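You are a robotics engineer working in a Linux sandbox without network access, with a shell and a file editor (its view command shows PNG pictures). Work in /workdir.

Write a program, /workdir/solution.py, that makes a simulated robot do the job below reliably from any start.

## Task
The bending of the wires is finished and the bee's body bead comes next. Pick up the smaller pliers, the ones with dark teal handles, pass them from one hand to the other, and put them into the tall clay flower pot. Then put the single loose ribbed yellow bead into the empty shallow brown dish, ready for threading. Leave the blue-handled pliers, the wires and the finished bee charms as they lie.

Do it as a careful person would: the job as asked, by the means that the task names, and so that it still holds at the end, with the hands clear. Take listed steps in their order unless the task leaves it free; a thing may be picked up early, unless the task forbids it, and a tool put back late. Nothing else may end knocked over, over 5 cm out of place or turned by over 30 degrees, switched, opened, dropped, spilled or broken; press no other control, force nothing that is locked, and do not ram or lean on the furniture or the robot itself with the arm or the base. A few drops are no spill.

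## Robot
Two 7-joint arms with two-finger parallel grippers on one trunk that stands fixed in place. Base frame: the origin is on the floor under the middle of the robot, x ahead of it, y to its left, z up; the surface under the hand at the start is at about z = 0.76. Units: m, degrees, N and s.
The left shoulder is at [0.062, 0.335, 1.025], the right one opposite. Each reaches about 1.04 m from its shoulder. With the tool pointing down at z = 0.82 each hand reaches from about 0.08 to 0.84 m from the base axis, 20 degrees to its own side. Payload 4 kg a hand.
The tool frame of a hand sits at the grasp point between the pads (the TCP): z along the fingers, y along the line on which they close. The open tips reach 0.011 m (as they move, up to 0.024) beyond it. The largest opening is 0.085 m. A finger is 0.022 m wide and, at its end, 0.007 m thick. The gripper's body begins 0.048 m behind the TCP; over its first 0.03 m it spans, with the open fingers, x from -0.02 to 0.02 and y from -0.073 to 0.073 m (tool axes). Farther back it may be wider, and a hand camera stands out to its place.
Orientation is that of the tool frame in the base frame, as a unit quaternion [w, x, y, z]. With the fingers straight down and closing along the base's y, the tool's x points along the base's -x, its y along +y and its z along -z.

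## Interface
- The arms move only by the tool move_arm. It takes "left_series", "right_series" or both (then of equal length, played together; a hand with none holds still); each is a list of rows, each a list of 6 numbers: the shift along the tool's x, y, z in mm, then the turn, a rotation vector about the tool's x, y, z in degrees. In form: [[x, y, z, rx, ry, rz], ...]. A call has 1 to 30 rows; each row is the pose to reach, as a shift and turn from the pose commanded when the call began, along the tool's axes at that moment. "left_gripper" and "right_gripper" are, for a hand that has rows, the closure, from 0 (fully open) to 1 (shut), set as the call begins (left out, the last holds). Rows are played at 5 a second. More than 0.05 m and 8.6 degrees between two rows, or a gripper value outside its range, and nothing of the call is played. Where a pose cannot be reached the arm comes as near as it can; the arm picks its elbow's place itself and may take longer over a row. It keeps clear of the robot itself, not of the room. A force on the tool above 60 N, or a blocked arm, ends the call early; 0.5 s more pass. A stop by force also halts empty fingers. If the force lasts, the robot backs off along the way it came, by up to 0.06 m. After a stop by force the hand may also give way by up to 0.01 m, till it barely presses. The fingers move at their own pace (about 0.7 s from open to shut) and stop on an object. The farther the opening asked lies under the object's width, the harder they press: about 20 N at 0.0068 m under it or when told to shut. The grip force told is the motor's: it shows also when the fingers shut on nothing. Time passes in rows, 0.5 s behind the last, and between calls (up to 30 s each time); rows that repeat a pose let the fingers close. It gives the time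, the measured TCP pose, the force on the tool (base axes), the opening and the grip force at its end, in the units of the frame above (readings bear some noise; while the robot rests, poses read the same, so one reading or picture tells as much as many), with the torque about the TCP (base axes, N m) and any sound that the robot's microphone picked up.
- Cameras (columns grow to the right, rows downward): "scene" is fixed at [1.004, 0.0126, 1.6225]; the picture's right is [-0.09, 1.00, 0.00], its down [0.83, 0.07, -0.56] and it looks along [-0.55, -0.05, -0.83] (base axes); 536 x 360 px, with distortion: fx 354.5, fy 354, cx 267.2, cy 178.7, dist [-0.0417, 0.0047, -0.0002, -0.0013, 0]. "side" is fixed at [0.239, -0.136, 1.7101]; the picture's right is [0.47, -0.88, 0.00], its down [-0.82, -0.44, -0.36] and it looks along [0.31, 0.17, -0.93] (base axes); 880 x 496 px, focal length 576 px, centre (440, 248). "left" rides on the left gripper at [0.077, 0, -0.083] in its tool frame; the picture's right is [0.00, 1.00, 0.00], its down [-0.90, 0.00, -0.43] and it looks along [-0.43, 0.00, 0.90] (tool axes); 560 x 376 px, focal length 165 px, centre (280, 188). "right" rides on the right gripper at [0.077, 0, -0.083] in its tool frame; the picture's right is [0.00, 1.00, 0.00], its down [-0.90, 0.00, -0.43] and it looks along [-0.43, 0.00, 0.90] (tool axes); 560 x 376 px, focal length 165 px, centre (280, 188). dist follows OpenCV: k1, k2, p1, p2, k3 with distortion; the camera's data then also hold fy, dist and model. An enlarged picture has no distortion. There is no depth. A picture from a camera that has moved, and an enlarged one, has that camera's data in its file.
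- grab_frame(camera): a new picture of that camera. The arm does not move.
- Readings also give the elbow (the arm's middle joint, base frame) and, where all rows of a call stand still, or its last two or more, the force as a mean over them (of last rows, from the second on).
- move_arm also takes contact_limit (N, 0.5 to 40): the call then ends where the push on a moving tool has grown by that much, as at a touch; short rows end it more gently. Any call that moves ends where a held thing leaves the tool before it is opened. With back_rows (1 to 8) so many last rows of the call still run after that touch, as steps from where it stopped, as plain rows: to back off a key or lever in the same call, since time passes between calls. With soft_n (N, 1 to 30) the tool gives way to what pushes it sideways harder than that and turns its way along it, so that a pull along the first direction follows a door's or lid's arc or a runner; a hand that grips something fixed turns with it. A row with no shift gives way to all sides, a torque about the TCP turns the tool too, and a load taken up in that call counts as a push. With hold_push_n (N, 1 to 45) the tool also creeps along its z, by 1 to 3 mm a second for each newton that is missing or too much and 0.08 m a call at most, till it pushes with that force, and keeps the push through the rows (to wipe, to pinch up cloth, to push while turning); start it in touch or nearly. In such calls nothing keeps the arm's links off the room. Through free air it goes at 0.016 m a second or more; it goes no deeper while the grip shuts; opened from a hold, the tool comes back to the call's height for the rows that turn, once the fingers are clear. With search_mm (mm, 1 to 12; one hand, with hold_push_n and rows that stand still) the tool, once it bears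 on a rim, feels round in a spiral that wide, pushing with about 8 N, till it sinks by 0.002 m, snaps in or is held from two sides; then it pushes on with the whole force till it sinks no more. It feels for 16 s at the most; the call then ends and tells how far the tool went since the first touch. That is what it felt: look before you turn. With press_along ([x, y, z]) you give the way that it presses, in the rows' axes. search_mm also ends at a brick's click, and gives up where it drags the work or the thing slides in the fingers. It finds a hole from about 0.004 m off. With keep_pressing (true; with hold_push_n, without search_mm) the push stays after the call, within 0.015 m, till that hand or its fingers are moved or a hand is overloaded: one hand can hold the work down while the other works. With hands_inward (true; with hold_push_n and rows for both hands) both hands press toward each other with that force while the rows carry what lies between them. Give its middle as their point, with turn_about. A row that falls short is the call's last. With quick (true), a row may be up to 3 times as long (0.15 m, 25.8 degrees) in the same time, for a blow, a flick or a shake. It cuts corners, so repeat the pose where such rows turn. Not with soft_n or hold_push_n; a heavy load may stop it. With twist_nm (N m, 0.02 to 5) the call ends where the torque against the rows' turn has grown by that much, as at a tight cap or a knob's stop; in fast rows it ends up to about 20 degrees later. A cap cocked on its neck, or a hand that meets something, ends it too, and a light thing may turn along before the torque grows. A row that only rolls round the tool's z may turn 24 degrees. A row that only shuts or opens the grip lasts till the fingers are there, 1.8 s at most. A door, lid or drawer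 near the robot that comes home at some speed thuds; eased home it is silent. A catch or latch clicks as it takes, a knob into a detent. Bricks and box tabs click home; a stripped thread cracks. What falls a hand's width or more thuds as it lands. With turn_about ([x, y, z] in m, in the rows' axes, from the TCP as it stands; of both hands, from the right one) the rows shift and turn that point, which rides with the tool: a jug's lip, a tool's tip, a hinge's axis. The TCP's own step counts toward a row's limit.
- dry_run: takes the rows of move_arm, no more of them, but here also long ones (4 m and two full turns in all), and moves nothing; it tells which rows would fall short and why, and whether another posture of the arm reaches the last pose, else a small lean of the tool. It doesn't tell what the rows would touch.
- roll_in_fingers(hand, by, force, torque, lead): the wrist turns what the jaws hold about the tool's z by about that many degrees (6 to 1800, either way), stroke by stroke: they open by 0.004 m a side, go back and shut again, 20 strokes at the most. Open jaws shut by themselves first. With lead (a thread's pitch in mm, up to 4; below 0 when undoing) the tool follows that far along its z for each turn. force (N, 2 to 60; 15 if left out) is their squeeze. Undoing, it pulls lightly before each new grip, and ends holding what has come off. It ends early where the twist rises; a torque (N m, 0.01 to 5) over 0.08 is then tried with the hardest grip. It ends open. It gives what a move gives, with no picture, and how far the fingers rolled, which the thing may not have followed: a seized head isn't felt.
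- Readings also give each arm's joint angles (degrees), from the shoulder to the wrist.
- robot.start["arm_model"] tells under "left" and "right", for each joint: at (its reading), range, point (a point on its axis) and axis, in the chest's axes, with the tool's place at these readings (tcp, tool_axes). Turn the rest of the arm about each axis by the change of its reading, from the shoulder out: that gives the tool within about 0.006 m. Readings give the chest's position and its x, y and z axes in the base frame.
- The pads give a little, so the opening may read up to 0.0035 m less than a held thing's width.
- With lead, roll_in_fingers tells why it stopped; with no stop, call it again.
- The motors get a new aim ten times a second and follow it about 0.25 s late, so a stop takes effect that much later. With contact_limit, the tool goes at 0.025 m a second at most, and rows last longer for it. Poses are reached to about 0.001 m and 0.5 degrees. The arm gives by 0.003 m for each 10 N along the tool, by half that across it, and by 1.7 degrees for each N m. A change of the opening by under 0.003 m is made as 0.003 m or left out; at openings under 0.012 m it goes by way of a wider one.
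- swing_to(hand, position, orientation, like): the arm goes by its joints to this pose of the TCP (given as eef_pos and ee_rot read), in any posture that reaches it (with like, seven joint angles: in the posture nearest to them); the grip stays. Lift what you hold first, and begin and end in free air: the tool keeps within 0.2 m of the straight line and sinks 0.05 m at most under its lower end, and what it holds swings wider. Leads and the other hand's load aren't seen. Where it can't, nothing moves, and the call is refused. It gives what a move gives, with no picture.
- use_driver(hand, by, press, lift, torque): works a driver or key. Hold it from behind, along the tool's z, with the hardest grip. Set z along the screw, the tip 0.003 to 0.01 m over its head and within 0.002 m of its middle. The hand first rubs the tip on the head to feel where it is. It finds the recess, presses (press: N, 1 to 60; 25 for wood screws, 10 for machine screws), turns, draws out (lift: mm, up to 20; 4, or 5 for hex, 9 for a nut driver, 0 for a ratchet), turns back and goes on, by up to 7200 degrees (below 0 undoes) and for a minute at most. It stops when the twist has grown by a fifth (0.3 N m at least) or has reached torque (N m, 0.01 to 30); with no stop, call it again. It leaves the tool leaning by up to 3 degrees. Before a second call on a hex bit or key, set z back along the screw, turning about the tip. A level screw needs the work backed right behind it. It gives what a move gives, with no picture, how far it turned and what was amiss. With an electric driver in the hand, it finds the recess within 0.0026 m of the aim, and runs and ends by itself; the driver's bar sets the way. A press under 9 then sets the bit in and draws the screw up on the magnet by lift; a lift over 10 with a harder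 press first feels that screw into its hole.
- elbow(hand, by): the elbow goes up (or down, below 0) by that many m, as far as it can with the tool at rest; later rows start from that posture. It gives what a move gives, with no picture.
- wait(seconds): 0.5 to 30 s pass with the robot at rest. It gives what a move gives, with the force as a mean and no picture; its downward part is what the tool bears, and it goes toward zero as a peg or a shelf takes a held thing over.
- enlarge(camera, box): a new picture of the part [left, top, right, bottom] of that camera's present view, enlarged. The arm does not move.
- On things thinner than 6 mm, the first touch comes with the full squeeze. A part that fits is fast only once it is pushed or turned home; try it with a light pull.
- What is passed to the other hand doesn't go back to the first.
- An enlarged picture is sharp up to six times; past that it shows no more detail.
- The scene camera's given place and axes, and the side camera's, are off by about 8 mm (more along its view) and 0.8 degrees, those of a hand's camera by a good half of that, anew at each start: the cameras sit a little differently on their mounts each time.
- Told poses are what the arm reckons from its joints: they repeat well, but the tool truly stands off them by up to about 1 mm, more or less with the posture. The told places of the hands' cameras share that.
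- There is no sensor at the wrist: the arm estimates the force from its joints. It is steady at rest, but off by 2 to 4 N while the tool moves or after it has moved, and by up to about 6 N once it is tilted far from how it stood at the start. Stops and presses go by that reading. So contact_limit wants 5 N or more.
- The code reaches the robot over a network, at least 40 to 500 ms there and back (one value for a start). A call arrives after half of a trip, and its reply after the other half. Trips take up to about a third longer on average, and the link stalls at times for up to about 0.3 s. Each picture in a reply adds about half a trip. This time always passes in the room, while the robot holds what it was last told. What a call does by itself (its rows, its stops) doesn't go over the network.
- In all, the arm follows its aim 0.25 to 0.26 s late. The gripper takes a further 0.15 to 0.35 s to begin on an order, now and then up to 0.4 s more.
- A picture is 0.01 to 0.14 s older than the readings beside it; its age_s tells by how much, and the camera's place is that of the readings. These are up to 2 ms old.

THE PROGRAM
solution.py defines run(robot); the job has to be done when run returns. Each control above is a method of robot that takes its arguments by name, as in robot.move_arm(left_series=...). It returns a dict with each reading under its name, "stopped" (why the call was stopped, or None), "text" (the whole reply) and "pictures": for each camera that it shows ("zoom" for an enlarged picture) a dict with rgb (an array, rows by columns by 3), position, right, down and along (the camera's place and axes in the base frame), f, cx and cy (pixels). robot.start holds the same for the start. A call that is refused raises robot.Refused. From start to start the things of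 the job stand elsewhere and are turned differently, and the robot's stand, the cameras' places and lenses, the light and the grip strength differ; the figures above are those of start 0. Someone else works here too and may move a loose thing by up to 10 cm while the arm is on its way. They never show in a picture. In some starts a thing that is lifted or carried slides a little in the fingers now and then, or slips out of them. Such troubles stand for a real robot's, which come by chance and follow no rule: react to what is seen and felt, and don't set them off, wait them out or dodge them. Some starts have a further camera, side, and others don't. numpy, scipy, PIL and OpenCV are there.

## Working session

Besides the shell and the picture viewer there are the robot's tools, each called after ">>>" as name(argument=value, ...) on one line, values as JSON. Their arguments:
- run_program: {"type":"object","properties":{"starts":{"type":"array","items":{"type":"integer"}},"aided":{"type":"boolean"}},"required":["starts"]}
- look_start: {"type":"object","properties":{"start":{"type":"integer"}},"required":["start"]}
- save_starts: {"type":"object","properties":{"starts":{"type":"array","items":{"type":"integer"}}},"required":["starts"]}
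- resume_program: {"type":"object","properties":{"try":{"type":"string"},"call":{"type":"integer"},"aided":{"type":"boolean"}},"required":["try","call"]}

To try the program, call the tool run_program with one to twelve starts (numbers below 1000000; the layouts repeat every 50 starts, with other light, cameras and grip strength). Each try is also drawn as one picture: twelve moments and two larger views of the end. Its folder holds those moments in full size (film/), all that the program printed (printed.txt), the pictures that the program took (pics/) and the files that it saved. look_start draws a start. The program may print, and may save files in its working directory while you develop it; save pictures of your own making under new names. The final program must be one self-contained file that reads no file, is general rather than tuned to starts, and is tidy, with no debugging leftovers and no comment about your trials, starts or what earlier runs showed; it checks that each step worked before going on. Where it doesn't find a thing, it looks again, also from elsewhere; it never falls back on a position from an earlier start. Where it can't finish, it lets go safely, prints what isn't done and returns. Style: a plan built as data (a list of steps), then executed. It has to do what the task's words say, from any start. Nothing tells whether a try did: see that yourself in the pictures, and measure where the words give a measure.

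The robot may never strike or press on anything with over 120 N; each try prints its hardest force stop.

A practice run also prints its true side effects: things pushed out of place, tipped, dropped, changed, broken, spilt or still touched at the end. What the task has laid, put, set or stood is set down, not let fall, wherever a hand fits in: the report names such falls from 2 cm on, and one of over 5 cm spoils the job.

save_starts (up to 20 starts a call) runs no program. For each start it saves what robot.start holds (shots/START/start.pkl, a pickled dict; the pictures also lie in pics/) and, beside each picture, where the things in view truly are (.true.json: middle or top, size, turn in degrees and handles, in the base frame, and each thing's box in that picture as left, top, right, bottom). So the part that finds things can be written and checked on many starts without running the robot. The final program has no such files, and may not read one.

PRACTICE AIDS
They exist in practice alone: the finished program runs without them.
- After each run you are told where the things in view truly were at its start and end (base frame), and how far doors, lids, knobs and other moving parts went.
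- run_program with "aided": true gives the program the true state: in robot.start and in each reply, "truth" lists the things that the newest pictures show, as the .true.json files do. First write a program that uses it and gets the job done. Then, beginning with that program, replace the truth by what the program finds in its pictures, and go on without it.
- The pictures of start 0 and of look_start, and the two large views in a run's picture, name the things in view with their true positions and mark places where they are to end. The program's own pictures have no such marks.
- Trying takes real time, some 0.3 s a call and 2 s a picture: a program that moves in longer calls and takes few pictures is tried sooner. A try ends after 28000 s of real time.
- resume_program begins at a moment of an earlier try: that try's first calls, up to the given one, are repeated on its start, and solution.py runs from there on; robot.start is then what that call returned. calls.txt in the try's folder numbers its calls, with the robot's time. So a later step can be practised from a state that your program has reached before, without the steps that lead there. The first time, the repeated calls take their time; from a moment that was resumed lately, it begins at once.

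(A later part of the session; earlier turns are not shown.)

>>> run_program(starts=[138,144,147,21,115,139,146,104,141,117], aided=true)

```text
start 138: the program ran to its end; ended at 137 s after 61 calls; force stops 0; side effects: none; picture: runs/016_start138/film.png
truly, at the start (base frame, m): round nose pliers middle [0.83, -0.269, 0.764], turned 73.0 degrees; clay plant pot middle [0.554, 0.092, 0.816], turned -22.0 degrees; ribbed bead middle [0.834, -0.117, 0.766], turned 33.0 degrees; bead dish middle [0.63, -0.364, 0.771], turned -48.0 degrees
truly, at the end (base frame, m): round nose pliers middle [0.544, 0.083, 0.819], turned 91.0 degrees; clay plant pot middle [0.554, 0.092, 0.816], turned -22.0 degrees; ribbed bead middle [0.626, -0.36, 0.77], turned -41.0 degrees; bead dish middle [0.63, -0.364, 0.771], turned -48.0 degrees; vise jaw middle [0.479, 0.72, 0.824], slid to 0.01 (shut 0.0, open 0.03); vise crank middle [0.428, 0.72, 0.792], turned to 900.0 degrees (shut 0.0, open 2690.0); order card middle [0.55, -0.668, 0.76], turned -2.0 degrees; pliers handle middle [0.574, 0.087, 0.83], turned to 22.6 degrees (shut 0.0, open 23.0); rubber stamp middle [0.655, -0.672, 0.799], turned -10.0 degrees
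truly, parts that move: vise jaw slides from 0 (shut) to 30 (open) mm: 10 at the start, 10 to 10 on the way, 10 at the end; vise crank turns from 0 (shut) to 2690 (open) degrees: 900 at the start, 900 to 900 on the way, 900 at the end; pliers handle turns from 0 (shut) to 23 (open) degrees: 22.6 at the start, 22.6 to 22.6 on the way, 22.6 at the end; pliers handle turns from 0 (shut) to 34 (open) degrees: 0 at the start, 0 to 0 on the way, 0 at the end; stock drawer slides from 0 (shut) to 320 (open) mm: 0 at the start, 0 to 0 on the way, 0 at the end; pliers handle turns from 0 (shut) to 23 (open) degrees: -0 at the start, -0 to -0 on the way, -0 at the end; pliers handle turns from 0 (shut) to 23 (open) degrees: 6.2 at the start, 6.2 to 6.2 on the way, 6.2 at the end; pliers handle turns from 0 (shut) to 23 (open) degrees: 6.3 at the start, 6.3 to 6.3 on the way, 6.3 at the end
All steps are done.
t=137 calls=61

start 144: the program ran to its end; ended at 146 s after 75 calls; force stops 0; side effects: none; picture: runs/016_start144/film.png
truly, at the start (base frame, m): round nose pliers middle [0.844, -0.244, 0.764], turned 78.0 degrees; clay plant pot middle [0.342, 0.188, 0.816], turned -3.0 degrees; ribbed bead middle [0.566, -0.144, 0.766], turned -46.0 degrees; bead dish middle [0.384, -0.234, 0.771], turned 166.0 degrees; bee charm middle [0.569, -0.377, 0.765], turned -55.0 degrees; amber bead middle [0.702, -0.358, 0.77], turned 10.0 degrees; amber bead middle [0.695, -0.382, 0.77], turned -78.0 degrees; bee charm middle [0.576, -0.519, 0.765], turned -42.0 degrees; bead dish middle [0.71, -0.375, 0.771], turned -90.0 degrees; amber bead middle [0.726, -0.361, 0.77], turned -70.0 degrees; amber bead middle [0.723, -0.39, 0.77], turned -140.0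 degrees; long nose pliers middle [0.671, 0.023, 0.765], turned -20.0 degrees; pliers handle middle [0.666, 0.046, 0.765], turned to 0.0 degrees (shut 0.0, open 34.0); round bead middle [0.702, -0.467, 0.77], turned 55.0 degrees; bead dish middle [0.69, -0.485, 0.771], turned -90.0 degrees
truly, at the end (base frame, m): round nose pliers middle [0.34, 0.178, 0.821], turned 88.0 degrees; clay plant pot middle [0.342, 0.188, 0.816], turned -3.0 degrees; ribbed bead middle [0.385, -0.229, 0.77], turned 19.0 degrees; bead dish middle [0.384, -0.234, 0.771], turned 166.0 degrees; pair of wings middle [0.536, 0.524, 0.765], turned -87.0 degrees; bee charm middle [0.569, -0.377, 0.765], turned -55.0 degrees; wing dish middle [0.555, 0.525, 0.771], turned -90.0 degrees; pair of wings middle [0.555, 0.527, 0.765], turned -94.0 degrees; pliers handle middle [0.368, 0.185, 0.834], turned to 22.6 degrees (shut 0.0, open 23.0); bee charm middle [0.576, -0.519, 0.765], turned -42.0 degrees; pair of wings middle [0.574, 0.525, 0.765], turned -84.0 degrees; rubber stamp middle [0.405, -0.622, 0.799], turned -10.0 degrees; round bead middle [0.677, -0.471, 0.77], turned -80.0 degrees; round bead middle [0.671, -0.495, 0.77], turned -21.0 degrees; amber bead middle [0.695, -0.382, 0.77], turned -78.0 degrees; round bead middle [0.692, -0.487, 0.77], turned -39.0 degrees
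truly, parts that move: pliers handle turns from 0 (shut) to 34 (open) degrees: 0 at the start, 0 to 0 on the way, 0 at the end; punch lever turns from 0 (shut) to 24 (open) degrees: -0 at the start, -0 to -0 on the way, -0 at the end; punch drawer slides from 0 (shut) to 50 (open) mm: 0 at the start, 0 to 0 on the way, 0 at the end; pliers handle turns from 0 (shut) to 23 (open) degrees: 22.6 at the start, -0 to 22.6 on the way, 22.6 at the end; scale tare button slides from 0 (shut) to 2 (open) mm: -0 at the start, -0 to -0 on the way, -0 at the end; pliers handle turns from 0 (shut) to 23 (open) degrees: -0 at the start, -0 to -0 on the way, -0 at the end; pliers handle turns from 0 (shut) to 34 (open) degrees: 0 at the start, 0 to 0 on the way, 0 at the end; pliers handle turns from 0 (shut) to 23 (open) degrees: -0 at the start, -0 to -0 on the way, -0 at the end
pass the pliers to the other hand: it slipped out of the right hand
All steps are done.
t=146 calls=75

start 147: the program ran to its end; ended at 131 s after 67 calls; force stops 0; side effects: none; picture: runs/016_start147/film.png
truly, at the start (base frame, m): round nose pliers middle [0.784, -0.034, 0.764], turned 73.0 degrees; clay plant pot middle [0.697, 0.277, 0.816], turned 46.0 degrees; ribbed bead middle [0.77, -0.219, 0.766], turned -172.0 degrees; bead dish middle [0.604, 0.03, 0.771], turned 92.0 degrees
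truly, at the end (base frame, m): round nose pliers middle [0.689, 0.295, 0.825], turned -75.0 degrees; clay plant pot middle [0.697, 0.277, 0.816], turned 46.0 degrees; ribbed bead middle [0.605, 0.029, 0.77], turned -147.0 degrees; bead dish middle [0.604, 0.03, 0.771], turned 92.0 degrees; order card middle [0.55, -0.568, 0.76], turned -2.0 degrees; pliers handle middle [0.719, 0.294, 0.837], turned to 22.6 degrees (shut 0.0, open 23.0); rubber stamp middle [0.655, -0.572, 0.799], turned -10.0 degrees; ink pad middle [0.625, -0.685, 0.768], turned -90.0 degrees
truly, parts that move: pliers handle turns from 0 (shut) to 23 (open) degrees: 22.6 at the start, 22.6 to 22.6 on the way, 22.6 at the end; pliers handle turns from 0 (shut) to 34 (open) degrees: 0 at the start, 0 to 0 on the way, 0 at the end; stock drawer slides from 0 (shut) to 320 (open) mm: 0 at the start, 0 to 0 on the way, 0 at the end; pliers handle turns from 0 (shut) to 23 (open) degrees: 22.6 at the start, 22.6 to 22.6 on the way, 22.6 at the end; pliers handle turns from 0 (shut) to 23 (open) degrees: 22.6 at the start, 22.6 to 22.6 on the way, 22.6 at the end; pliers handle turns from 0 (shut) to 23 (open) degrees: 22.6 at the start, 22.6 to 22.6 on the way, 22.6 at the end; pliers handle turns from 0 (shut) to 23 (open) degrees: -0 at the start, -0 to -0 on the way, -0 at the end; pliers handle turns from 0 (shut) to 23 (open) degrees: -0 at the start, -0 to -0 on the way, -0 at the end
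pick up the teal pliers: the teal pliers did not stay in place
All steps are done.
t=131 calls=67

start 21: the program ran to its end; ended at 129 s after 60 calls; force stops 0; side effects: none; picture: runs/016_start21/film.png
truly, at the start (base frame, m): round nose pliers middle [0.845, -0.182, 0.764], turned 9.0 degrees; clay plant pot middle [0.5, 0.281, 0.816], turned -98.0 degrees; ribbed bead middle [0.662, -0.018, 0.766], turned -91.0 degrees; bead dish middle [0.47, 0.105, 0.771], turned -134.0 degrees; order card middle [0.45, -0.618, 0.76], turned -2.0 degrees; rubber stamp middle [0.555, -0.622, 0.799], turned -10.0 degrees; ink pad middle [0.525, -0.735, 0.768], turned -90.0 degrees
truly, at the end (base frame, m): round nose pliers middle [0.491, 0.288, 0.82], turned -75.0 degrees; clay plant pot middle [0.5, 0.281, 0.816], turned -98.0 degrees; ribbed bead middle [0.469, 0.105, 0.77], turned -154.0 degrees; bead dish middle [0.47, 0.105, 0.771], turned -134.0 degrees; pliers handle middle [0.521, 0.29, 0.832], turned to 22.6 degrees (shut 0.0, open 23.0); rubber stamp middle [0.555, -0.622, 0.799], turned -10.0 degrees; order card middle [0.45, -0.618, 0.76], turned -2.0 degrees; pair of wings middle [0.686, 0.524, 0.765], turned -87.0 degrees; wing dish middle [0.705, 0.525, 0.771], turned -90.0 degrees; pair of wings middle [0.705, 0.527, 0.765], turned -94.0 degrees; bee charm middle [0.719, -0.377, 0.765], turned -55.0 degrees; pair of wings middle [0.724, 0.525, 0.765], turned -84.0 degrees; bee charm middle [0.726, -0.519, 0.765], turned -42.0 degrees; vise jaw middle [0.379, 0.77, 0.824], slid to 0.01 (shut 0.0, open 0.03); ink pad middle [0.525, -0.735, 0.768], turned -90.0 degrees
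truly, parts that move: vise jaw slides from 0 (shut) to 30 (open) mm: 10 at the start, 10 to 10 on the way, 10 at the end; pliers handle turns from 0 (shut) to 23 (open) degrees: 22.6 at the start, 22.6 to 22.6 on the way, 22.6 at the end; pliers handle turns from 0 (shut) to 34 (open) degrees: 0 at the start, 0 to 0 on the way, 0 at the end; scale tare button slides from 0 (shut) to 2 (open) mm: -0 at the start, -0 to -0 on the way, -0 at the end; pliers handle turns from 0 (shut) to 23 (open) degrees: -0 at the start, -0 to -0 on the way, -0 at the end; pliers handle turns from 0 (shut) to 23 (open) degrees: -0 at the start, -0 to -0 on the way, -0 at the end; stock drawer slides from 0 (shut) to 320 (open) mm: 0 at the start, 0 to 0 on the way, 0 at the end; pliers handle turns from 0 (shut) to 23 (open) degrees: -0 at the start, -0 to 22.6 on the way, 22.6 at the end
All steps are done.
t=129 calls=60

start 115: the program ran to its end; ended at 120 s after 61 calls; force stops 0; side effects: none; picture: runs/016_start115/film.png
truly, at the start (base frame, m): round nose pliers middle [0.701, -0.152, 0.764], turned -75.0 degrees; clay plant pot middle [0.558, 0.114, 0.816], turned 12.0 degrees; ribbed bead middle [0.736, -0.018, 0.766], turned -119.0 degrees; bead dish middle [0.546, -0.089, 0.771], turned 7.0 degrees
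truly, at the end (base frame, m): round nose pliers middle [0.554, 0.129, 0.823], turned -72.0 degrees; clay plant pot middle [0.558, 0.114, 0.816], turned 12.0 degrees; ribbed bead middle [0.544, -0.089, 0.77], turned -152.0 degrees; bead dish middle [0.546, -0.089, 0.771], turned 7.0 degrees; rubber stamp middle [0.555, -0.572, 0.799], turned -10.0 degrees; order card middle [0.45, -0.568, 0.76], turned -2.0 degrees; pliers handle middle [0.583, 0.129, 0.837], turned to 22.6 degrees (shut 0.0, open 23.0); ink pad middle [0.525, -0.685, 0.768], turned -90.0 degrees; pair of wings middle [0.686, 0.574, 0.765], turned -87.0 degrees; bee charm middle [0.726, -0.469, 0.765], turned -42.0 degrees; wing dish middle [0.705, 0.575, 0.771], turned -90.0 degrees; pair of wings middle [0.705, 0.577, 0.765], turned -94.0 degrees; bee charm middle [0.719, -0.327, 0.765], turned -55.0 degrees; pair of wings middle [0.724, 0.575, 0.765], turned -84.0 degrees
truly, parts that move: pliers handle turns from 0 (shut) to 23 (open) degrees: 22.6 at the start, 22.6 to 22.6 on the way, 22.6 at the end; pliers handle turns from 0 (shut) to 34 (open) degrees: 0 at the start, 0 to 0 on the way, 0 at the end; pliers handle turns from 0 (shut) to 23 (open) degrees: -0 at the start, -0 to -0 on the way, -0 at the end; pliers handle turns from 0 (shut) to 23 (open) degrees: -0 at the start, -0 to -0 on the way, -0 at the end; pliers handle turns from 0 (shut) to 23 (open) degrees: -0 at the start, -0 to 22.6 on the way, 22.6 at the end; pliers handle turns from 0 (shut) to 23 (open) degrees: 22.6 at the start, 22.6 to 22.6 on the way, 22.6 at the end; pliers handle turns from 0 (shut) to 23 (open) degrees: 22.6 at the start, 22.6 to 22.6 on the way, 22.6 at the end; pliers handle turns from 0 (shut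) to 23 (open) degrees: 22.6 at the start, 22.6 to 22.6 on the way, 22.6 at the end
All steps are done.
t=120 calls=61

start 139: the program ran to its end; ended at 125 s after 56 calls; force stops 0; side effects: none; picture: runs/016_start139/film.png
truly, at the start (base frame, m): round nose pliers middle [0.794, -0.284, 0.764], turned -55.0 degrees; clay plant pot middle [0.669, 0.286, 0.816], turned 11.0 degrees; ribbed bead middle [0.734, 0.026, 0.766], turned -177.0 degrees; bead dish middle [0.566, -0.197, 0.771], turned -43.0 degrees
truly, at the end (base frame, m): round nose pliers middle [0.663, 0.294, 0.82], turned -74.0 degrees; clay plant pot middle [0.669, 0.286, 0.816], turned 11.0 degrees; ribbed bead middle [0.566, -0.197, 0.77], turned 133.0 degrees; bead dish middle [0.566, -0.197, 0.771], turned -43.0 degrees; pliers handle middle [0.692, 0.296, 0.834], turned to 22.6 degrees (shut 0.0, open 23.0); vise jaw middle [0.429, 0.72, 0.824], slid to 0.01 (shut 0.0, open 0.03); order card middle [0.5, -0.668, 0.76], turned -2.0 degrees; rubber stamp middle [0.605, -0.672, 0.799], turned -10.0 degrees; vise crank middle [0.378, 0.72, 0.792], turned to 900.0 degrees (shut 0.0, open 2690.0); pair of wings middle [0.736, 0.474, 0.765], turned -87.0 degrees; wing dish middle [0.755, 0.475, 0.771], turned -90.0 degrees; pair of wings middle [0.755, 0.477, 0.765], turned -94.0 degrees; pair of wings middle [0.774, 0.475, 0.765], turned -84.0 degrees
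truly, parts that move: vise jaw slides from 0 (shut) to 30 (open) mm: 10 at the start, 10 to 10 on the way, 10 at the end; vise crank turns from 0 (shut) to 2690 (open) degrees: 900 at the start, 900 to 900 on the way, 900 at the end; pliers handle turns from 0 (shut) to 23 (open) degrees: 22.6 at the start, -0 to 22.6 on the way, 22.6 at the end; stock drawer slides from 0 (shut) to 320 (open) mm: 0 at the start, 0 to 0 on the way, 0 at the end; pliers handle turns from 0 (shut) to 23 (open) degrees: -0 at the start, -0 to -0 on the way, -0 at the end; pliers handle turns from 0 (shut) to 34 (open) degrees: 0 at the start, 0 to 0 on the way, 0 at the end; pliers handle turns from 0 (shut) to 23 (open) degrees: -0 at the start, -0 to 22.6 on the way, 22.6 at the end; pliers handle turns from 0 (shut) to 23 (open) degrees: -0 at the start, -0 to -0 on the way, -0 at the end
All steps are done.
t=125 calls=56

start 146: the program ran to its end; ended at 164 s after 73 calls; force stops 0; side effects: none; picture: runs/016_start146/film.png
truly, at the start (base frame, m): round nose pliers middle [0.855, -0.137, 0.764], turned 63.0 degrees; clay plant pot middle [0.421, 0.175, 0.816], turned -53.0 degrees; ribbed bead middle [0.588, -0.09, 0.766], turned -47.0 degrees; bead dish middle [0.373, -0.026, 0.771], turned -125.0 degrees; bee charm middle [0.619, -0.327, 0.765], turned -55.0 degrees
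truly, at the end (base frame, m): round nose pliers middle [0.414, 0.182, 0.82], turned -78.0 degrees; clay plant pot middle [0.421, 0.175, 0.816], turned -53.0 degrees; ribbed bead middle [0.372, -0.026, 0.77], turned 44.0 degrees; bead dish middle [0.373, -0.026, 0.771], turned -125.0 degrees; rubber stamp middle [0.455, -0.572, 0.799], turned -10.0 degrees; pliers handle middle [0.443, 0.183, 0.832], turned to 22.6 degrees (shut 0.0, open 23.0); order card middle [0.35, -0.568, 0.76], turned -2.0 degrees; bee charm middle [0.626, -0.469, 0.765], turned -42.0 degrees; pair of wings middle [0.586, 0.574, 0.765], turned -87.0 degrees; bee charm middle [0.619, -0.327, 0.765], turned -55.0 degrees; wing dish middle [0.605, 0.575, 0.771], turned -90.0 degrees; pair of wings middle [0.605, 0.577, 0.765], turned -94.0 degrees; pair of wings middle [0.624, 0.575, 0.765], turned -84.0 degrees; ink pad middle [0.425, -0.685, 0.768], turned -90.0 degrees; round bead middle [0.721, -0.445, 0.77], turned -21.0 degrees; round bead middle [0.727, -0.421, 0.77], turned -80.0 degrees
truly, parts that move: punch ram slides from 0 (shut) to 9 (open) mm: -0 at the start, -0 to -0 on the way, -0 at the end; pliers handle turns from 0 (shut) to 23 (open) degrees: 22.6 at the start, 22.6 to 22.6 on the way, 22.6 at the end; scale tare button slides from 0 (shut) to 2 (open) mm: -0 at the start, -0 to -0 on the way, -0 at the end; pliers handle turns from 0 (shut) to 34 (open) degrees: 0 at the start, 0 to 0 on the way, 0 at the end; pliers handle turns from 0 (shut) to 23 (open) degrees: 22.6 at the start, -0 to 22.6 on the way, 22.6 at the end; pliers handle turns from 0 (shut) to 23 (open) degrees: -0 at the start, -0 to -0 on the way, -0 at the end; pliers handle turns from 0 (shut) to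 23 (open) degrees: -0 at the start, -0 to -0 on the way, -0 at the end; pliers handle turns from 0 (shut) to 23 (open) degrees: 22.6 at the start, 22.6 to 22.6 on the way, 22.6 at the end
All steps are done.
t=164 calls=73

start 104: the program ran to its end; ended at 130 s after 65 calls; force stops 0; side effects: none; picture: runs/016_start104/film.png
truly, at the start (base frame, m): round nose pliers middle [0.729, -0.085, 0.764], turned 86.0 degrees; clay plant pot middle [0.573, 0.1, 0.816], turned -6.0 degrees; ribbed bead middle [0.742, 0.02, 0.766], turned -41.0 degrees; bead dish middle [0.558, -0.243, 0.771], turned -68.0 degrees
truly, at the end (base frame, m): round nose pliers middle [0.567, 0.108, 0.82], turned -72.0 degrees; clay plant pot middle [0.573, 0.1, 0.816], turned -6.0 degrees; ribbed bead middle [0.559, -0.242, 0.77], turned -48.0 degrees; bead dish middle [0.558, -0.243, 0.771], turned -68.0 degrees; vise jaw middle [0.429, 0.72, 0.824], slid to 0.01 (shut 0.0, open 0.03); order card middle [0.5, -0.668, 0.76], turned -2.0 degrees; rubber stamp middle [0.605, -0.672, 0.799], turned -10.0 degrees; pliers handle middle [0.596, 0.111, 0.834], turned to 22.6 degrees (shut 0.0, open 23.0); vise crank middle [0.378, 0.72, 0.792], turned to 900.0 degrees (shut 0.0, open 2690.0); pair of wings middle [0.736, 0.474, 0.765], turned -87.0 degrees; wing dish middle [0.755, 0.475, 0.771], turned -90.0 degrees; pair of wings middle [0.755, 0.477, 0.765], turned -94.0 degrees; pair of wings middle [0.774, 0.475, 0.765], turned -84.0 degrees
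truly, parts that move: vise jaw slides from 0 (shut) to 30 (open) mm: 10 at the start, 10 to 10 on the way, 10 at the end; vise crank turns from 0 (shut) to 2690 (open) degrees: 900 at the start, 900 to 900 on the way, 900 at the end; pliers handle turns from 0 (shut) to 23 (open) degrees: 22.6 at the start, 22.6 to 22.6 on the way, 22.6 at the end; pliers handle turns from 0 (shut) to 34 (open) degrees: 0 at the start, 0 to 0 on the way, 0 at the end; pliers handle turns from 0 (shut) to 23 (open) degrees: 22.6 at the start, 22.6 to 22.6 on the way, 22.6 at the end; stock drawer slides from 0 (shut) to 320 (open) mm: 0 at the start, 0 to 0 on the way, 0 at the end; pliers handle turns from 0 (shut) to 23 (open) degrees: -0 at the start, -0 to -0 on the way, -0 at the end; pliers handle turns from 0 (shut) to 23 (open) degrees: -0 at the start, -0 to -0 on the way, -0 at the end
pick up the teal pliers: the teal pliers did not stay in place
All steps are done.
t=130 calls=65

start 141: the program ran to its end; ended at 133 s after 59 calls; force stops 0; side effects: none; picture: runs/016_start141/film.png
truly, at the start (base frame, m): round nose pliers middle [0.752, -0.077, 0.764], turned 13.0 degrees; clay plant pot middle [0.668, 0.203, 0.816], turned 89.0 degrees; ribbed bead middle [0.695, -0.178, 0.766], turned 162.0 degrees; bead dish middle [0.642, 0.065, 0.771], turned -81.0 degrees
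truly, at the end (base frame, m): round nose pliers middle [0.664, 0.217, 0.823], turned -82.0 degrees; clay plant pot middle [0.668, 0.203, 0.816], turned 89.0 degrees; ribbed bead middle [0.642, 0.071, 0.77], turned -99.0 degrees; bead dish middle [0.642, 0.065, 0.771], turned -81.0 degrees; order card middle [0.5, -0.568, 0.76], turned -2.0 degrees; rubber stamp middle [0.605, -0.572, 0.799], turned -10.0 degrees; pliers handle middle [0.693, 0.213, 0.836], turned to 22.6 degrees (shut 0.0, open 23.0); ink pad middle [0.575, -0.685, 0.768], turned -90.0 degrees; pair of wings middle [0.736, 0.574, 0.765], turned -87.0 degrees
truly, parts that move: pliers handle turns from 0 (shut) to 23 (open) degrees: 22.6 at the start, 22.6 to 22.6 on the way, 22.6 at the end; pliers handle turns from 0 (shut) to 34 (open) degrees: 0 at the start, 0 to 0 on the way, 0 at the end; stock drawer slides from 0 (shut) to 320 (open) mm: 0 at the start, 0 to 0 on the way, 0 at the end; pliers handle turns from 0 (shut) to 23 (open) degrees: -0 at the start, -0 to -0 on the way, -0 at the end; pliers handle turns from 0 (shut) to 23 (open) degrees: -0 at the start, -0 to -0 on the way, -0 at the end; pliers handle turns from 0 (shut) to 23 (open) degrees: -0 at the start, -0 to -0 on the way, -0 at the end; pliers handle turns from 0 (shut) to 23 (open) degrees: -0 at the start, -0 to -0 on the way, -0 at the end; pliers handle turns from 0 (shut) to 23 (open) degrees: 22.6 at the start, 22.6 to 22.6 on the way, 22.6 at the end
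All steps are done.
t=133 calls=59

start 117: the program ran to its end; ended at 130 s after 61 calls; force stops 0; side effects: none; picture: runs/016_start117/film.png
truly, at the start (base frame, m): round nose pliers middle [0.762, -0.115, 0.764], turned -98.0 degrees; clay plant pot middle [0.444, 0.266, 0.816], turned 174.0 degrees; ribbed bead middle [0.679, 0.001, 0.766], turned -143.0 degrees; bead dish middle [0.467, -0.108, 0.771], turned -45.0 degrees
truly, at the end (base frame, m): round nose pliers middle [0.44, 0.275, 0.82], turned -87.0 degrees; clay plant pot middle [0.444, 0.266, 0.816], turned 174.0 degrees; ribbed bead middle [0.467, -0.107, 0.77], turned -151.0 degrees; bead dish middle [0.467, -0.108, 0.771], turned -45.0 degrees; pliers handle middle [0.469, 0.27, 0.833], turned to 22.6 degrees (shut 0.0, open 23.0); rubber stamp middle [0.555, -0.572, 0.799], turned -10.0 degrees; order card middle [0.45, -0.568, 0.76], turned -2.0 degrees; ink pad middle [0.525, -0.685, 0.768], turned -90.0 degrees; pair of wings middle [0.686, 0.574, 0.765], turned -87.0 degrees; bee charm middle [0.726, -0.469, 0.765], turned -42.0 degrees; wing dish middle [0.705, 0.575, 0.771], turned -90.0 degrees; bee charm middle [0.719, -0.327, 0.765], turned -55.0 degrees; pair of wings middle [0.705, 0.577, 0.765], turned -94.0 degrees; pair of wings middle [0.724, 0.575, 0.765], turned -84.0 degrees
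truly, parts that move: pliers handle turns from 0 (shut) to 23 (open) degrees: 22.6 at the start, 22.6 to 22.6 on the way, 22.6 at the end; pliers handle turns from 0 (shut) to 34 (open) degrees: 0 at the start, 0 to 0 on the way, 0 at the end; pliers handle turns from 0 (shut) to 23 (open) degrees: -0 at the start, -0 to -0 on the way, -0 at the end; pliers handle turns from 0 (shut) to 23 (open) degrees: -0 at the start, -0 to -0 on the way, -0 at the end; pliers handle turns from 0 (shut) to 23 (open) degrees: -0 at the start, -0 to -0 on the way, -0 at the end; pliers handle turns from 0 (shut) to 23 (open) degrees: -0 at the start, -0 to -0 on the way, -0 at the end; pliers handle turns from 0 (shut) to 23 (open) degrees: 22.6 at the start, 22.6 to 22.6 on the way, 22.6 at the end; stock drawer slides from 0 (shut) to 320 (open) mm: 0 at the start, 0 to 0 on the way, 0 at the end
All steps are done.
t=130 calls=61
```

```bash
cd /workdir; ls; wc -l src/*.py; cat dev/build.py; cat src/a_geometry.py src/b_view.py
```

```text
dev
pics
runs
shots
solution.py
src
src_bak_013
start0
   96 src/a_geometry.py
  108 src/b_view.py
  155 src/c_find.py
  100 src/d_fit.py
  278 src/e_hand.py
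  267 src/f_plan.py
  454 src/g_job.py
 1458 total
import glob,sys
final=len(sys.argv)>1 and sys.argv[1]=='final'
text=''.join(open(f).read() for f in sorted(glob.glob('/workdir/src/*.py')))
if final: text=''.join(l for l in text.splitlines(True) if not l.rstrip().endswith('# dev'))
else: text+='\nINJECT = []\n'+open('/workdir/dev/hooks.py').read()+'\n'.join(sys.argv[1:])+'\n'
open('/workdir/solution.py','w').write(text); compile(text,'solution.py','exec'); print(len(text.splitlines()),'lines')
"""Pass the teal pliers from hand to hand into the flower pot, then put the loose bead into the dish."""
from collections import Counter, defaultdict, namedtuple
from contextlib import suppress
from itertools import product

import cv2
import numpy as np
from scipy.optimize import least_squares
from scipy.spatial.transform import Rotation

# ----------------------------------------------------------------------------- geometry (m, degrees)

TABLE = 0.76
UP = np.array([0.0, 0.0, 1.0])
WORK_AREA = (0.15, 1.15, -0.6, 0.6)  # x from, x to, y from, y to


def unit(v):
    v = np.asarray(v, float)
    return v / np.linalg.norm(v)


def wrap(angle):
    return (angle + 180.0) % 360.0 - 180.0


def azimuth(v):
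    return float(np.degrees(np.arctan2(v[1], v[0])))


def level(angle):
    """The level unit vector at that azimuth."""
    return np.array([np.cos(np.radians(angle)), np.sin(np.radians(angle)), 0.0])


def turn(vector):
    """The rotation matrix of a rotation vector in degrees."""
    return Rotation.from_rotvec(np.array(vector, float), degrees=True).as_matrix()


def turn_vector(matrix):
    return Rotation.from_matrix(matrix).as_rotvec(degrees=True)


def axes_from(z, x):
    """Axes with that z, and with x as near as may be to the one given."""
    z = unit(z)
    x = unit(x - z * np.dot(x, z))
    return np.column_stack([x, np.cross(z, x), z])


def flat_distance(a, b):
    return float(np.hypot(a[0] - b[0], a[1] - b[1]))


def ramp(value, low, high):
    return np.clip((value - low) / (high - low), 0.0, 1.0)


def floor_grid(area, step, z):
    x, y = np.meshgrid(np.arange(area[0], area[1], step), np.arange(area[2], area[3], step))
    return np.stack([x, y, np.full_like(x, z)], -1)


def area_round(point, half):
    return point[0] - half, point[0] + half, point[1] - half, point[1] + half


class Pose:
    """A place and the axes there; `a @ b` chains two poses."""

    def __init__(self, p, axes):
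        self.p = np.array(p, float)
        self.axes = np.array(axes, float)
        self.x, self.y, self.z = self.axes.T

    def __matmul__(self, other):
        return Pose(self.place(other.p), self.axes @ other.axes)

    def inverse(self):
        return Pose(-self.p @ self.axes, self.axes.T)

    def place(self, points):
        return self.p + np.asarray(points) @ self.axes.T

    def local(self, points):
        return (np.asarray(points) - self.p) @ self.axes

    def shifted(self, by):
        return Pose(self.p + by, self.axes)

    def apart(self, other):
        """Distance and angle to another pose."""
        return np.linalg.norm(self.p - other.p), np.linalg.norm(turn_vector(self.axes.T @ other.axes))


# ----------------------------------------------------------------------------- pictures

class View:
    """A picture with its camera, in colours relative to the table's."""

    def __init__(self, picture, white=None, mount_error=(0.0, 0.0, 0.0)):
        self.axes = np.array([picture["right"], picture["down"], picture["along"]], float)
        self.position = np.array(picture["position"], float) + np.asarray(mount_error) @ self.axes
        self.focal = np.array([picture["f"], picture.get("fy") or picture["f"]], float)
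        self.centre = np.array([picture["cx"], picture["cy"]], float) - 0.5
        self.dist = picture.get("dist")
        self.rgb = np.asarray(picture["rgb"], np.float32)
        self.size = np.array(self.rgb.shape[1::-1])
        self.white = self.table_colour() if white is None else white
        self.rgb = self.rgb / self.white
        self.colours = self.classify(cv2.GaussianBlur(self.rgb, (0, 0), 0.6))

    @staticmethod
    def classify(rgb):
        """How much each pixel looks like each material, from 0 to 1."""
        r, g, b = np.moveaxis(rgb, -1, 0)
        light = (r + g + b) / 3
        red = (r - g) / (r + g + 0.06)
        warm = (g - b) / (g + b + 0.06)
        tint = np.abs(red) + np.abs(warm)
        clay = ramp(red - 0.5 * warm, 0.115, 0.145)
        return {
            "light": light,
            "red": red,
            "warm": warm,
            "grey": ramp(tint, 0.14, 0.07) * ramp(light, 0.3, 0.45),
            "black": ramp(tint, 0.2, 0.1) * ramp(light, 0.42, 0.3),
            "pot": clay,
            "dish": ramp(red, 0.06, 0.11) * ramp(warm - red, 0.025, 0.0) * (1 - clay),
            "yellow": ramp(warm - 2 * np.abs(red), 0.04, 0.18) * ramp(g, 0.2, 0.3),
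            "teal": ramp(-red, 0.04, 0.12) * ramp(np.abs(warm), 0.09, 0.055) * ramp(light, 0.7, 0.5),
        }

    def table_colour(self):
        samples = self.sample(self.rgb, floor_grid((0.45, 0.9, -0.3, 0.3), 0.01, TABLE)).reshape(-1, 3)
        samples = samples[(samples.sum(1) > 250) & (samples.min(1) > 0.7 * samples.max(1))]
        return np.median(samples, 0) if len(samples) > 20 else np.full(3, 185.0, np.float32)

    def project(self, points):
        """Pixel places of points; those out of the field of view land far outside the picture."""
        local = (np.asarray(points) - self.position) @ self.axes.T
        xy = local[..., :2] / np.maximum(local[..., 2:], 1e-6)
        if self.dist is not None:
            k1, k2, p1, p2, k3 = self.dist
            xy = np.clip(xy, -2.0, 2.0)
            x, y = xy[..., 0], xy[..., 1]
            r2 = x * x + y * y
            near = np.minimum(r2, 1.5)
            gain = 1 + near * (k1 + near * (k2 + near * k3))
            xy = np.stack([x * gain + 2 * p1 * x * y + p2 * (r2 + 2 * x * x),
                           y * gain + p1 * (r2 + 2 * y * y) + 2 * p2 * x * y], -1)
        return np.clip(self.centre + self.focal * xy, -9999.0, 9999.0)

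    def rays(self, pixels):
        """Unit rays through pixels of a picture that has no distortion."""
        xy = (np.asarray(pixels) - self.centre) / self.focal
        rays = np.column_stack([xy, np.ones(len(xy))]) @ self.axes
        return rays / np.linalg.norm(rays, axis=1, keepdims=True)

    def sample(self, image, points, outside=0.0):
        """Values of an image, or of a named colour, where a 2-D array of points appears."""
        image = self.colours[image] if isinstance(image, str) else image
        pixels = self.project(points).astype(np.float32)
        return cv2.remap(image, pixels[..., 0], pixels[..., 1], cv2.INTER_LINEAR, borderValue=[outside] * 3)

    def pixel_size(self, point):
        return float((point - self.position) @ self.axes[2] / self.focal[0])


def pad_outline(opening):
    """Points just inside and just outside the finger pads' outline, in the tool frame."""
    inside, outside = [], []
    for side in (-1, 1):
        y = side * opening / 2
        edges = [([(x, y, 0.011) for x in np.linspace(-0.007, 0.007, 12)], (0, 0, 1)),
                 ([(-0.011, y, z) for z in np.linspace(-0.022, 0.006, 16)], (-1, 0, 0)),
                 ([(0.0098, y + side * t, 0.0095) for t in np.linspace(0.001, 0.005, 6)], (0.8, 0, 0.6))]
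        for points, normal in edges:
            inside += points
            outside += [normal] * len(points)
    return np.array(inside), np.array(outside, float)


def mount_error(view, tool, opening):
    """How far a hand's camera sits from its told place (camera axes), from where it sees the open pads."""
    points, normals = pad_outline(opening)
    points, normals = tool.place(points), normals @ tool.axes.T
    light = np.log(np.minimum(view.colours["light"], 0.8) + 0.1).astype(np.float32)

    def contrast(errors, margin):
        seen = points - (errors @ view.axes)[:, None]
        step = view.sample(light, seen + margin * normals) - view.sample(light, seen - margin * normals)
        return np.clip(step, -0.2, 1.5).mean(1) - 200.0 * (errors ** 2).sum(1)

    best = np.zeros(3)
    for span, step, margin in ((0.016, 0.0012, 0.002), (0.002, 0.0004, 0.001), (0.0006, 0.0002, 0.0007)):
        ticks = np.arange(-span, span + step / 2, step)
        errors = best + np.stack(np.meshgrid(ticks, ticks, ticks), -1).reshape(-1, 3)
        scores = contrast(errors, margin)
        best = errors[np.argmax(scores)]
    return best, float(scores.max())
```

```bash
cd /workdir; cat src/c_find.py src/d_fit.py
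```

```text
# ----------------------------------------------------------------------------- finding things

# A thing as seen: its place, the azimuth of its long axis, and how well the picture fits (0 to 1).
Sighting = namedtuple("Sighting", "p heading score")
# A round vessel: the name of its colour and its outer circles (height, radius), the rim first.
Vessel = namedtuple("Vessel", "colour circles")
POT = Vessel("pot", ((0.112, 0.061), (0.086, 0.058), (0.0, 0.040)))
DISH = Vessel("dish", ((0.021, 0.050), (0.0, 0.040)))
POT_RIM, POT_FLOOR, POT_MOUTH = TABLE + 0.112, TABLE + 0.007, 0.052
DISH_FLOOR, DISH_FLOOR_RADIUS = TABLE + 0.005, 0.036
BEAD_RADIUS, BEAD_HALF_LENGTH = 0.0055, 0.010

# The pliers' frame lies in the joint: x towards the nose, z across the flat side. Lines of the half
# on the +y side, with the pliers sprung open.
SPRUNG_OPEN = 22.6
HANDLE_LINE = np.array([(-22.8, 13.0), (-30, 17.8), (-40, 24.1), (-50, 29.0), (-55, 30.9), (-60, 32.0),
                        (-70, 32.7), (-79, 31.9)]) / 1000
METAL_LINE = np.array([(-20, 11.3), (-8, 4.5), (0, 0), (10, -4.5), (29, -8.3), (45, -9.7)]) / 1000
HANDLE_RADIUS = 0.0044
PLIERS_HEIGHT = TABLE + HANDLE_RADIUS


def pliers_line(line, side, opening=SPRUNG_OPEN, count=40):
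    """Evenly spaced points of one half's line, in the pliers' frame."""
    way = np.r_[0, np.cumsum(np.linalg.norm(np.diff(line, axis=0), axis=1))]
    at = np.linspace(0, way[-1], count)
    points = np.column_stack([np.interp(at, way, line[:, 0]), np.interp(at, way, line[:, 1]), np.zeros(count)])
    return points @ turn(UP * (SPRUNG_OPEN - opening) / 2).T * [1, side, 1]


def both_halves(line, opening=SPRUNG_OPEN, count=40):
    return np.vstack([pliers_line(line, side, opening, count) for side in (1, -1)])


def pliers_body(opening=SPRUNG_OPEN):
    return np.vstack([both_halves(HANDLE_LINE, opening, 14), both_halves(METAL_LINE, opening, 14)])


def lying(sighting):
    return Pose(sighting.p, axes_from(UP, level(sighting.heading)))


def peaks(scores, radius, count):
    """Indices of the highest well-separated peaks of a 2-D array."""
    scores = scores.astype(np.float32)
    for _ in range(count):
        row, column = np.unravel_index(np.argmax(scores), scores.shape)
        if scores[row, column] <= 0:
            return
        yield row, column
        cv2.circle(scores, (int(column), int(row)), radius, 0.0, -1)


def table_edge(views):
    """The x at which the grey table begins in front of the robot."""
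    grid = floor_grid((0.05, 0.75, -0.35, 0.35), 0.01, TABLE)
    grey = np.mean([view.sample("grey", grid, 0.5) for view in views], (0, 1))
    return float(grid[0, np.argmax(np.convolve(grey, [1] * 6 + [-1] * 6, "valid")) + 6, 0])


def outline_fit(view, vessel, centres, margin):
    """For each centre, the share of the vessel's outline that parts its colour from another."""
    normals = np.array([level(a) for a in range(0, 360, 12)])
    rim = TABLE + vessel.circles[0][0]
    outline = None
    for height, radius in vessel.circles:
        circle = (centres + UP * height)[:, None] + radius * normals
        scale = (view.position[2] - rim) / (view.position[2] - TABLE - height)
        circle = view.position + (circle - view.position) * scale
        further = True if outline is None else ((circle - outline) * normals).sum(-1, keepdims=True) > 0
        outline = np.where(further, circle, circle if outline is None else outline)
    inside, outside = outline - margin * normals, outline + margin * normals
    shown = 1 - np.maximum(view.sample("black", inside, 1.0), view.sample("black", outside, 1.0))
    edge = view.sample(vessel.colour, inside) * (1 - view.sample(vessel.colour, outside))
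    return (edge * shown).sum(1) / np.maximum(shown.sum(1), 0.7 * len(normals))


def find_vessel(view, area, vessel):
    grid = floor_grid(area, 0.007, TABLE)
    scores = outline_fit(view, vessel, grid.reshape(-1, 3), 0.006).reshape(grid.shape[:2])
    found = []
    for index in peaks(scores, 10, 3):
        near = floor_grid(area_round(grid[index], 0.01), 0.001, TABLE).reshape(-1, 3)
        fit = outline_fit(view, vessel, near, 0.005) + outline_fit(view, vessel, near, 0.002)
        found.append(Sighting(near[fit > 0.97 * fit.max() - 1e-6].mean(0), 0.0, float(scores[index])))
    return found


def find_pot(view, area):
    return find_vessel(view, area, POT)


def find_dish(view, area):
    return find_vessel(view, area, DISH)


def find_pliers(view, area):
    """Pliers lying on the table, by their dark shape and the colour of their handles."""
    step, half, middle = 0.002, 42, np.array([-0.02, 0.0, 0.0])
    grid = floor_grid(area, step, PLIERS_HEIGHT)
    light = view.sample("light", grid)
    ground = cv2.morphologyEx(light, cv2.MORPH_CLOSE, cv2.getStructuringElement(cv2.MORPH_ELLIPSE, (13, 13)))
    dark = cv2.GaussianBlur(np.maximum(1 - (light + 0.1) / (ground + 0.1) - 0.1, 0), (0, 0), 1.0)
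    dark = cv2.copyMakeBorder(dark, half, half, half, half, cv2.BORDER_CONSTANT)
    disc = cv2.circle(np.zeros((2 * half + 1,) * 2, np.float32), (half, half), half - 6, 1.0, -1)
    energy = np.sqrt(np.maximum(cv2.matchTemplate(dark * dark, disc, cv2.TM_CCORR), 0) + 1.0)
    headings, fits = np.arange(0, 360, 8), []
    for heading in headings:
        shape = np.zeros_like(disc)
        for line, shade in ((METAL_LINE, 0.6), (HANDLE_LINE, 1.0)):
            for x, y, _ in (both_halves(line) - middle) @ turn(UP * heading).T / step + half:
                cv2.circle(shape, (int(x * 16), int(y * 16)), 30, shade, -1, shift=4)
        shape = cv2.GaussianBlur(shape, (0, 0), 1.0)
        shape -= disc * shape.sum() / disc.sum()
        fits.append(cv2.matchTemplate(dark, shape / np.linalg.norm(shape), cv2.TM_CCORR) / energy)
    fits, found = np.array(fits), []
    for row, column in peaks(fits.max(0), 25, 6):
        heading = float(headings[np.argmax(fits[:, row, column])])
        seen = Sighting(grid[row, column] - turn(UP * heading) @ middle, heading, 0.0)
        handles = lying(seen).place(both_halves(HANDLE_LINE))[None]
        red, warm = (float(np.median(view.sample(name, handles))) for name in ("red", "warm"))
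        teal = ramp(-red, 0.0, 0.03) * ramp(warm - 0.4 * red, -0.04, -0.015)
        found.append(seen._replace(score=float(fits[:, row, column].max() * (0.3 + 0.7 * teal))))
    return found


def find_bead(view, area, height=TABLE + BEAD_RADIUS):
    """Yellow blobs of the bead's size; one with a black head at its end is a bee charm's body."""
    step = 0.001 if area[1] - area[0] > 0.4 else 0.0005
    grid = floor_grid(area, step, height)
    mask = (view.sample("yellow", grid) > 0.35).astype(np.uint8)
    mask = cv2.morphologyEx(mask, cv2.MORPH_CLOSE, np.ones((5, 5), np.uint8))
    found = []
    for contour in cv2.findContours(mask, cv2.RETR_EXTERNAL, cv2.CHAIN_APPROX_SIMPLE)[0]:
        m = cv2.moments(cv2.convexHull(contour))
        if m["m00"] * step ** 2 < 3e-5:
            continue
        p = grid[0, 0] + np.array([m["m10"], m["m01"], 0.0]) / m["m00"] * step
        slope = (view.position - p)[:2] / (view.position - p)[2]
        spread = np.array([[m["mu20"], m["mu11"]], [m["mu11"], m["mu02"]]]) / m["m00"] * step ** 2
        values, vectors = np.linalg.eigh(4 * spread - np.outer(slope, slope) * BEAD_RADIUS ** 2)
        half_width, half_length = np.sqrt(np.maximum(values, 0))
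        misfit = np.hypot(half_width - BEAD_RADIUS, half_length - BEAD_HALF_LENGTH)
        heading = azimuth(vectors[:, 1])
        blurred = view.pixel_size(p) > 0.0012
        ends = range(0, 360, 30) if blurred else (0, 180)
        spot = floor_grid(area_round(p, 0.0026), 0.0013, height).reshape(-1, 3)
        heads = view.sample("light", np.array([spot + 0.014 * level(heading + a) for a in ends]), 1.0).mean(1)
        ring = view.sample("light", np.array([[p + 0.028 * level(a) for a in range(0, 360, 15)]]), 1.0)
        loose = ramp(heads.min() / max(np.median(ring), 0.05), 0.5, 0.7)
        size = ramp(misfit, 0.005 + 1.5 * view.pixel_size(p), 0.002)
        found.append(Sighting(p, heading, float(size * (0.2 + 0.8 * loose))))
    return found


def fit_pliers(views, guess, opening, slack, gate=0.03):
    """The pliers' pose that best explains the teal handles in the views, and the quality of the fit.

    slack: how far the guess may be off, along (m) and about (degrees) each of the pliers' axes.
    """
    line = both_halves(HANDLE_LINE, opening, 45)
    slack = np.asarray(slack, float)
    pivot = np.array([-0.03, 0.0, 0.0])

    def moved(change):
        axes = turn(change[3:] * slack[3:])
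        return guess @ Pose(change[:3] * slack[:3] + pivot - axes @ pivot, axes)

    def ray_gaps(view, rays, points):
        offsets = points - view.position
        return np.sqrt(np.maximum((offsets ** 2).sum(1) - (rays @ offsets.T) ** 2, 0).min(1))

    evidence = []
    for view in views:
        teal = cv2.morphologyEx((view.colours["teal"] > 0.4).astype(np.uint8), cv2.MORPH_OPEN, np.ones((2, 2)))
        pixels = np.argwhere(teal)[:, ::-1]
        rays = view.rays(pixels[::max(len(pixels) // 3000, 1)])
        rays = rays[ray_gaps(view, rays, guess.place(line)) < gate]
        if len(rays) < 40:
            continue
        covered = cv2.dilate(teal, np.ones((3, 3))) | (view.colours["black"] > 0.5)
        free = cv2.distanceTransform(1 - covered, cv2.DIST_L2, 5) * view.pixel_size(guess.p)
        evidence.append((view, rays[::max(len(rays) // 250, 1)], free))
    if not evidence:
        return guess, 0.0

    def misses(change):
        """How far teal pixels lie from the handles, and the handles from pixels that could be or hide them."""
        points = moved(change).place(line)
        return [(np.maximum(ray_gaps(view, rays, points) - 0.7 * HANDLE_RADIUS, 0), view.sample(free, points[None])[0])
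                for view, rays, free in evidence]

    def residuals(change, scale):
        gaps = np.concatenate([part for pair in misses(change) for part in pair]) / scale
        return np.r_[np.sqrt(np.log1p(gaps ** 2)), change]

    def slopes(change, scale):
        steps = np.diag(np.r_[[0.0002] * 3, [0.3] * 3] / slack)
        return np.column_stack([(residuals(change + s, scale) - residuals(change - s, scale)) / (2 * s.max())
                                for s in steps])

    change = np.zeros(6)
    for scale in (0.006, 0.002):
        change = least_squares(residuals, change, slopes, args=(scale,), max_nfev=30).x
    stray, bare = (np.concatenate(part) for part in zip(*misses(change)))
    points = moved(change).place(line)[None]
    seen = np.max([view.sample(cv2.dilate(view.colours["teal"], np.ones((7, 7))), points)[0]
                   for view, _, _ in evidence], 0)
    return moved(change), float(min(np.mean(stray < 0.004), np.mean(bare < 0.002), 2 * np.mean(seen > 0.4)))


class Room:
    """How far each place on the table is from the nearest thing that a picture shows there."""

    STEP = 0.001

    def __init__(self, view, area, leave_out=(), radius=0.0, hidden_is_free=False):
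        self.grid = floor_grid(area, self.STEP, TABLE + 0.002)
        dark = cv2.morphologyEx((view.colours["light"] < 0.45).astype(np.uint8), cv2.MORPH_CLOSE, np.ones((7, 7)))
        parts = cv2.connectedComponents(dark)[1]
        gripper = cv2.dilate((np.isin(parts, parts[-1]) & (dark > 0)).astype(np.float32), np.ones((9, 9)))
        hidden = cv2.dilate(view.sample(gripper, self.grid, 1.0), np.ones((9, 9))) > 0
        light = np.log(view.sample("light", self.grid, 1.0) + 0.1)
        soft = cv2.GaussianBlur(light, (0, 0), 1.5)
        edges = np.hypot(*np.gradient(soft)) > 0.045
        tinted = cv2.GaussianBlur(view.sample("grey", self.grid, 1.0), (0, 0), 1.0) < 0.4
        taken = ((edges | tinted | self.wires(light)) & ~hidden).astype(np.uint8)
        for point in leave_out:
            column, row = np.round((point - self.grid[0, 0])[:2] / self.STEP)
            cv2.circle(taken, (int(column), int(row)), int(radius / self.STEP), 0, -1)
        _, parts, stats, _ = cv2.connectedComponentsWithStats(taken)
        taken = (taken > 0) & (stats[:, 2:4].max(1) >= 9)[parts]
        if not hidden_is_free:
            taken |= hidden
        self.distance = np.minimum(cv2.distanceTransform((~taken).astype(np.uint8), cv2.DIST_L2, 5) * self.STEP, 0.2)
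        self.beyond = 0.2 if hidden_is_free else 0.0

    @staticmethod
    def wires(light):
        """Thin dark lines that run on for some centimetres."""
        groove = cv2.GaussianBlur(light, (0, 0), 2.0) - light
        strength = np.zeros_like(groove)
        for angle in range(0, 180, 10):
            x, y, _ = level(angle) * 12 * 16
            stroke = cv2.line(np.zeros((27, 27), np.uint8), (int(208 - x), int(208 - y)), (int(208 + x), int(208 + y)),
                              255, 1, cv2.LINE_AA, 4).astype(np.float32)
            strength = np.maximum(strength, cv2.filter2D(groove, -1, stroke / stroke.sum()))
        return strength > 0.05

    def at(self, points):
        cells = np.round((np.asarray(points) - self.grid[0, 0])[..., 1::-1] / self.STEP).astype(int)
        inside = np.clip(cells, 0, np.array(self.distance.shape) - 1)
        return np.where((cells == inside).all(-1), self.distance[inside[..., 0], inside[..., 1]], self.beyond)
```

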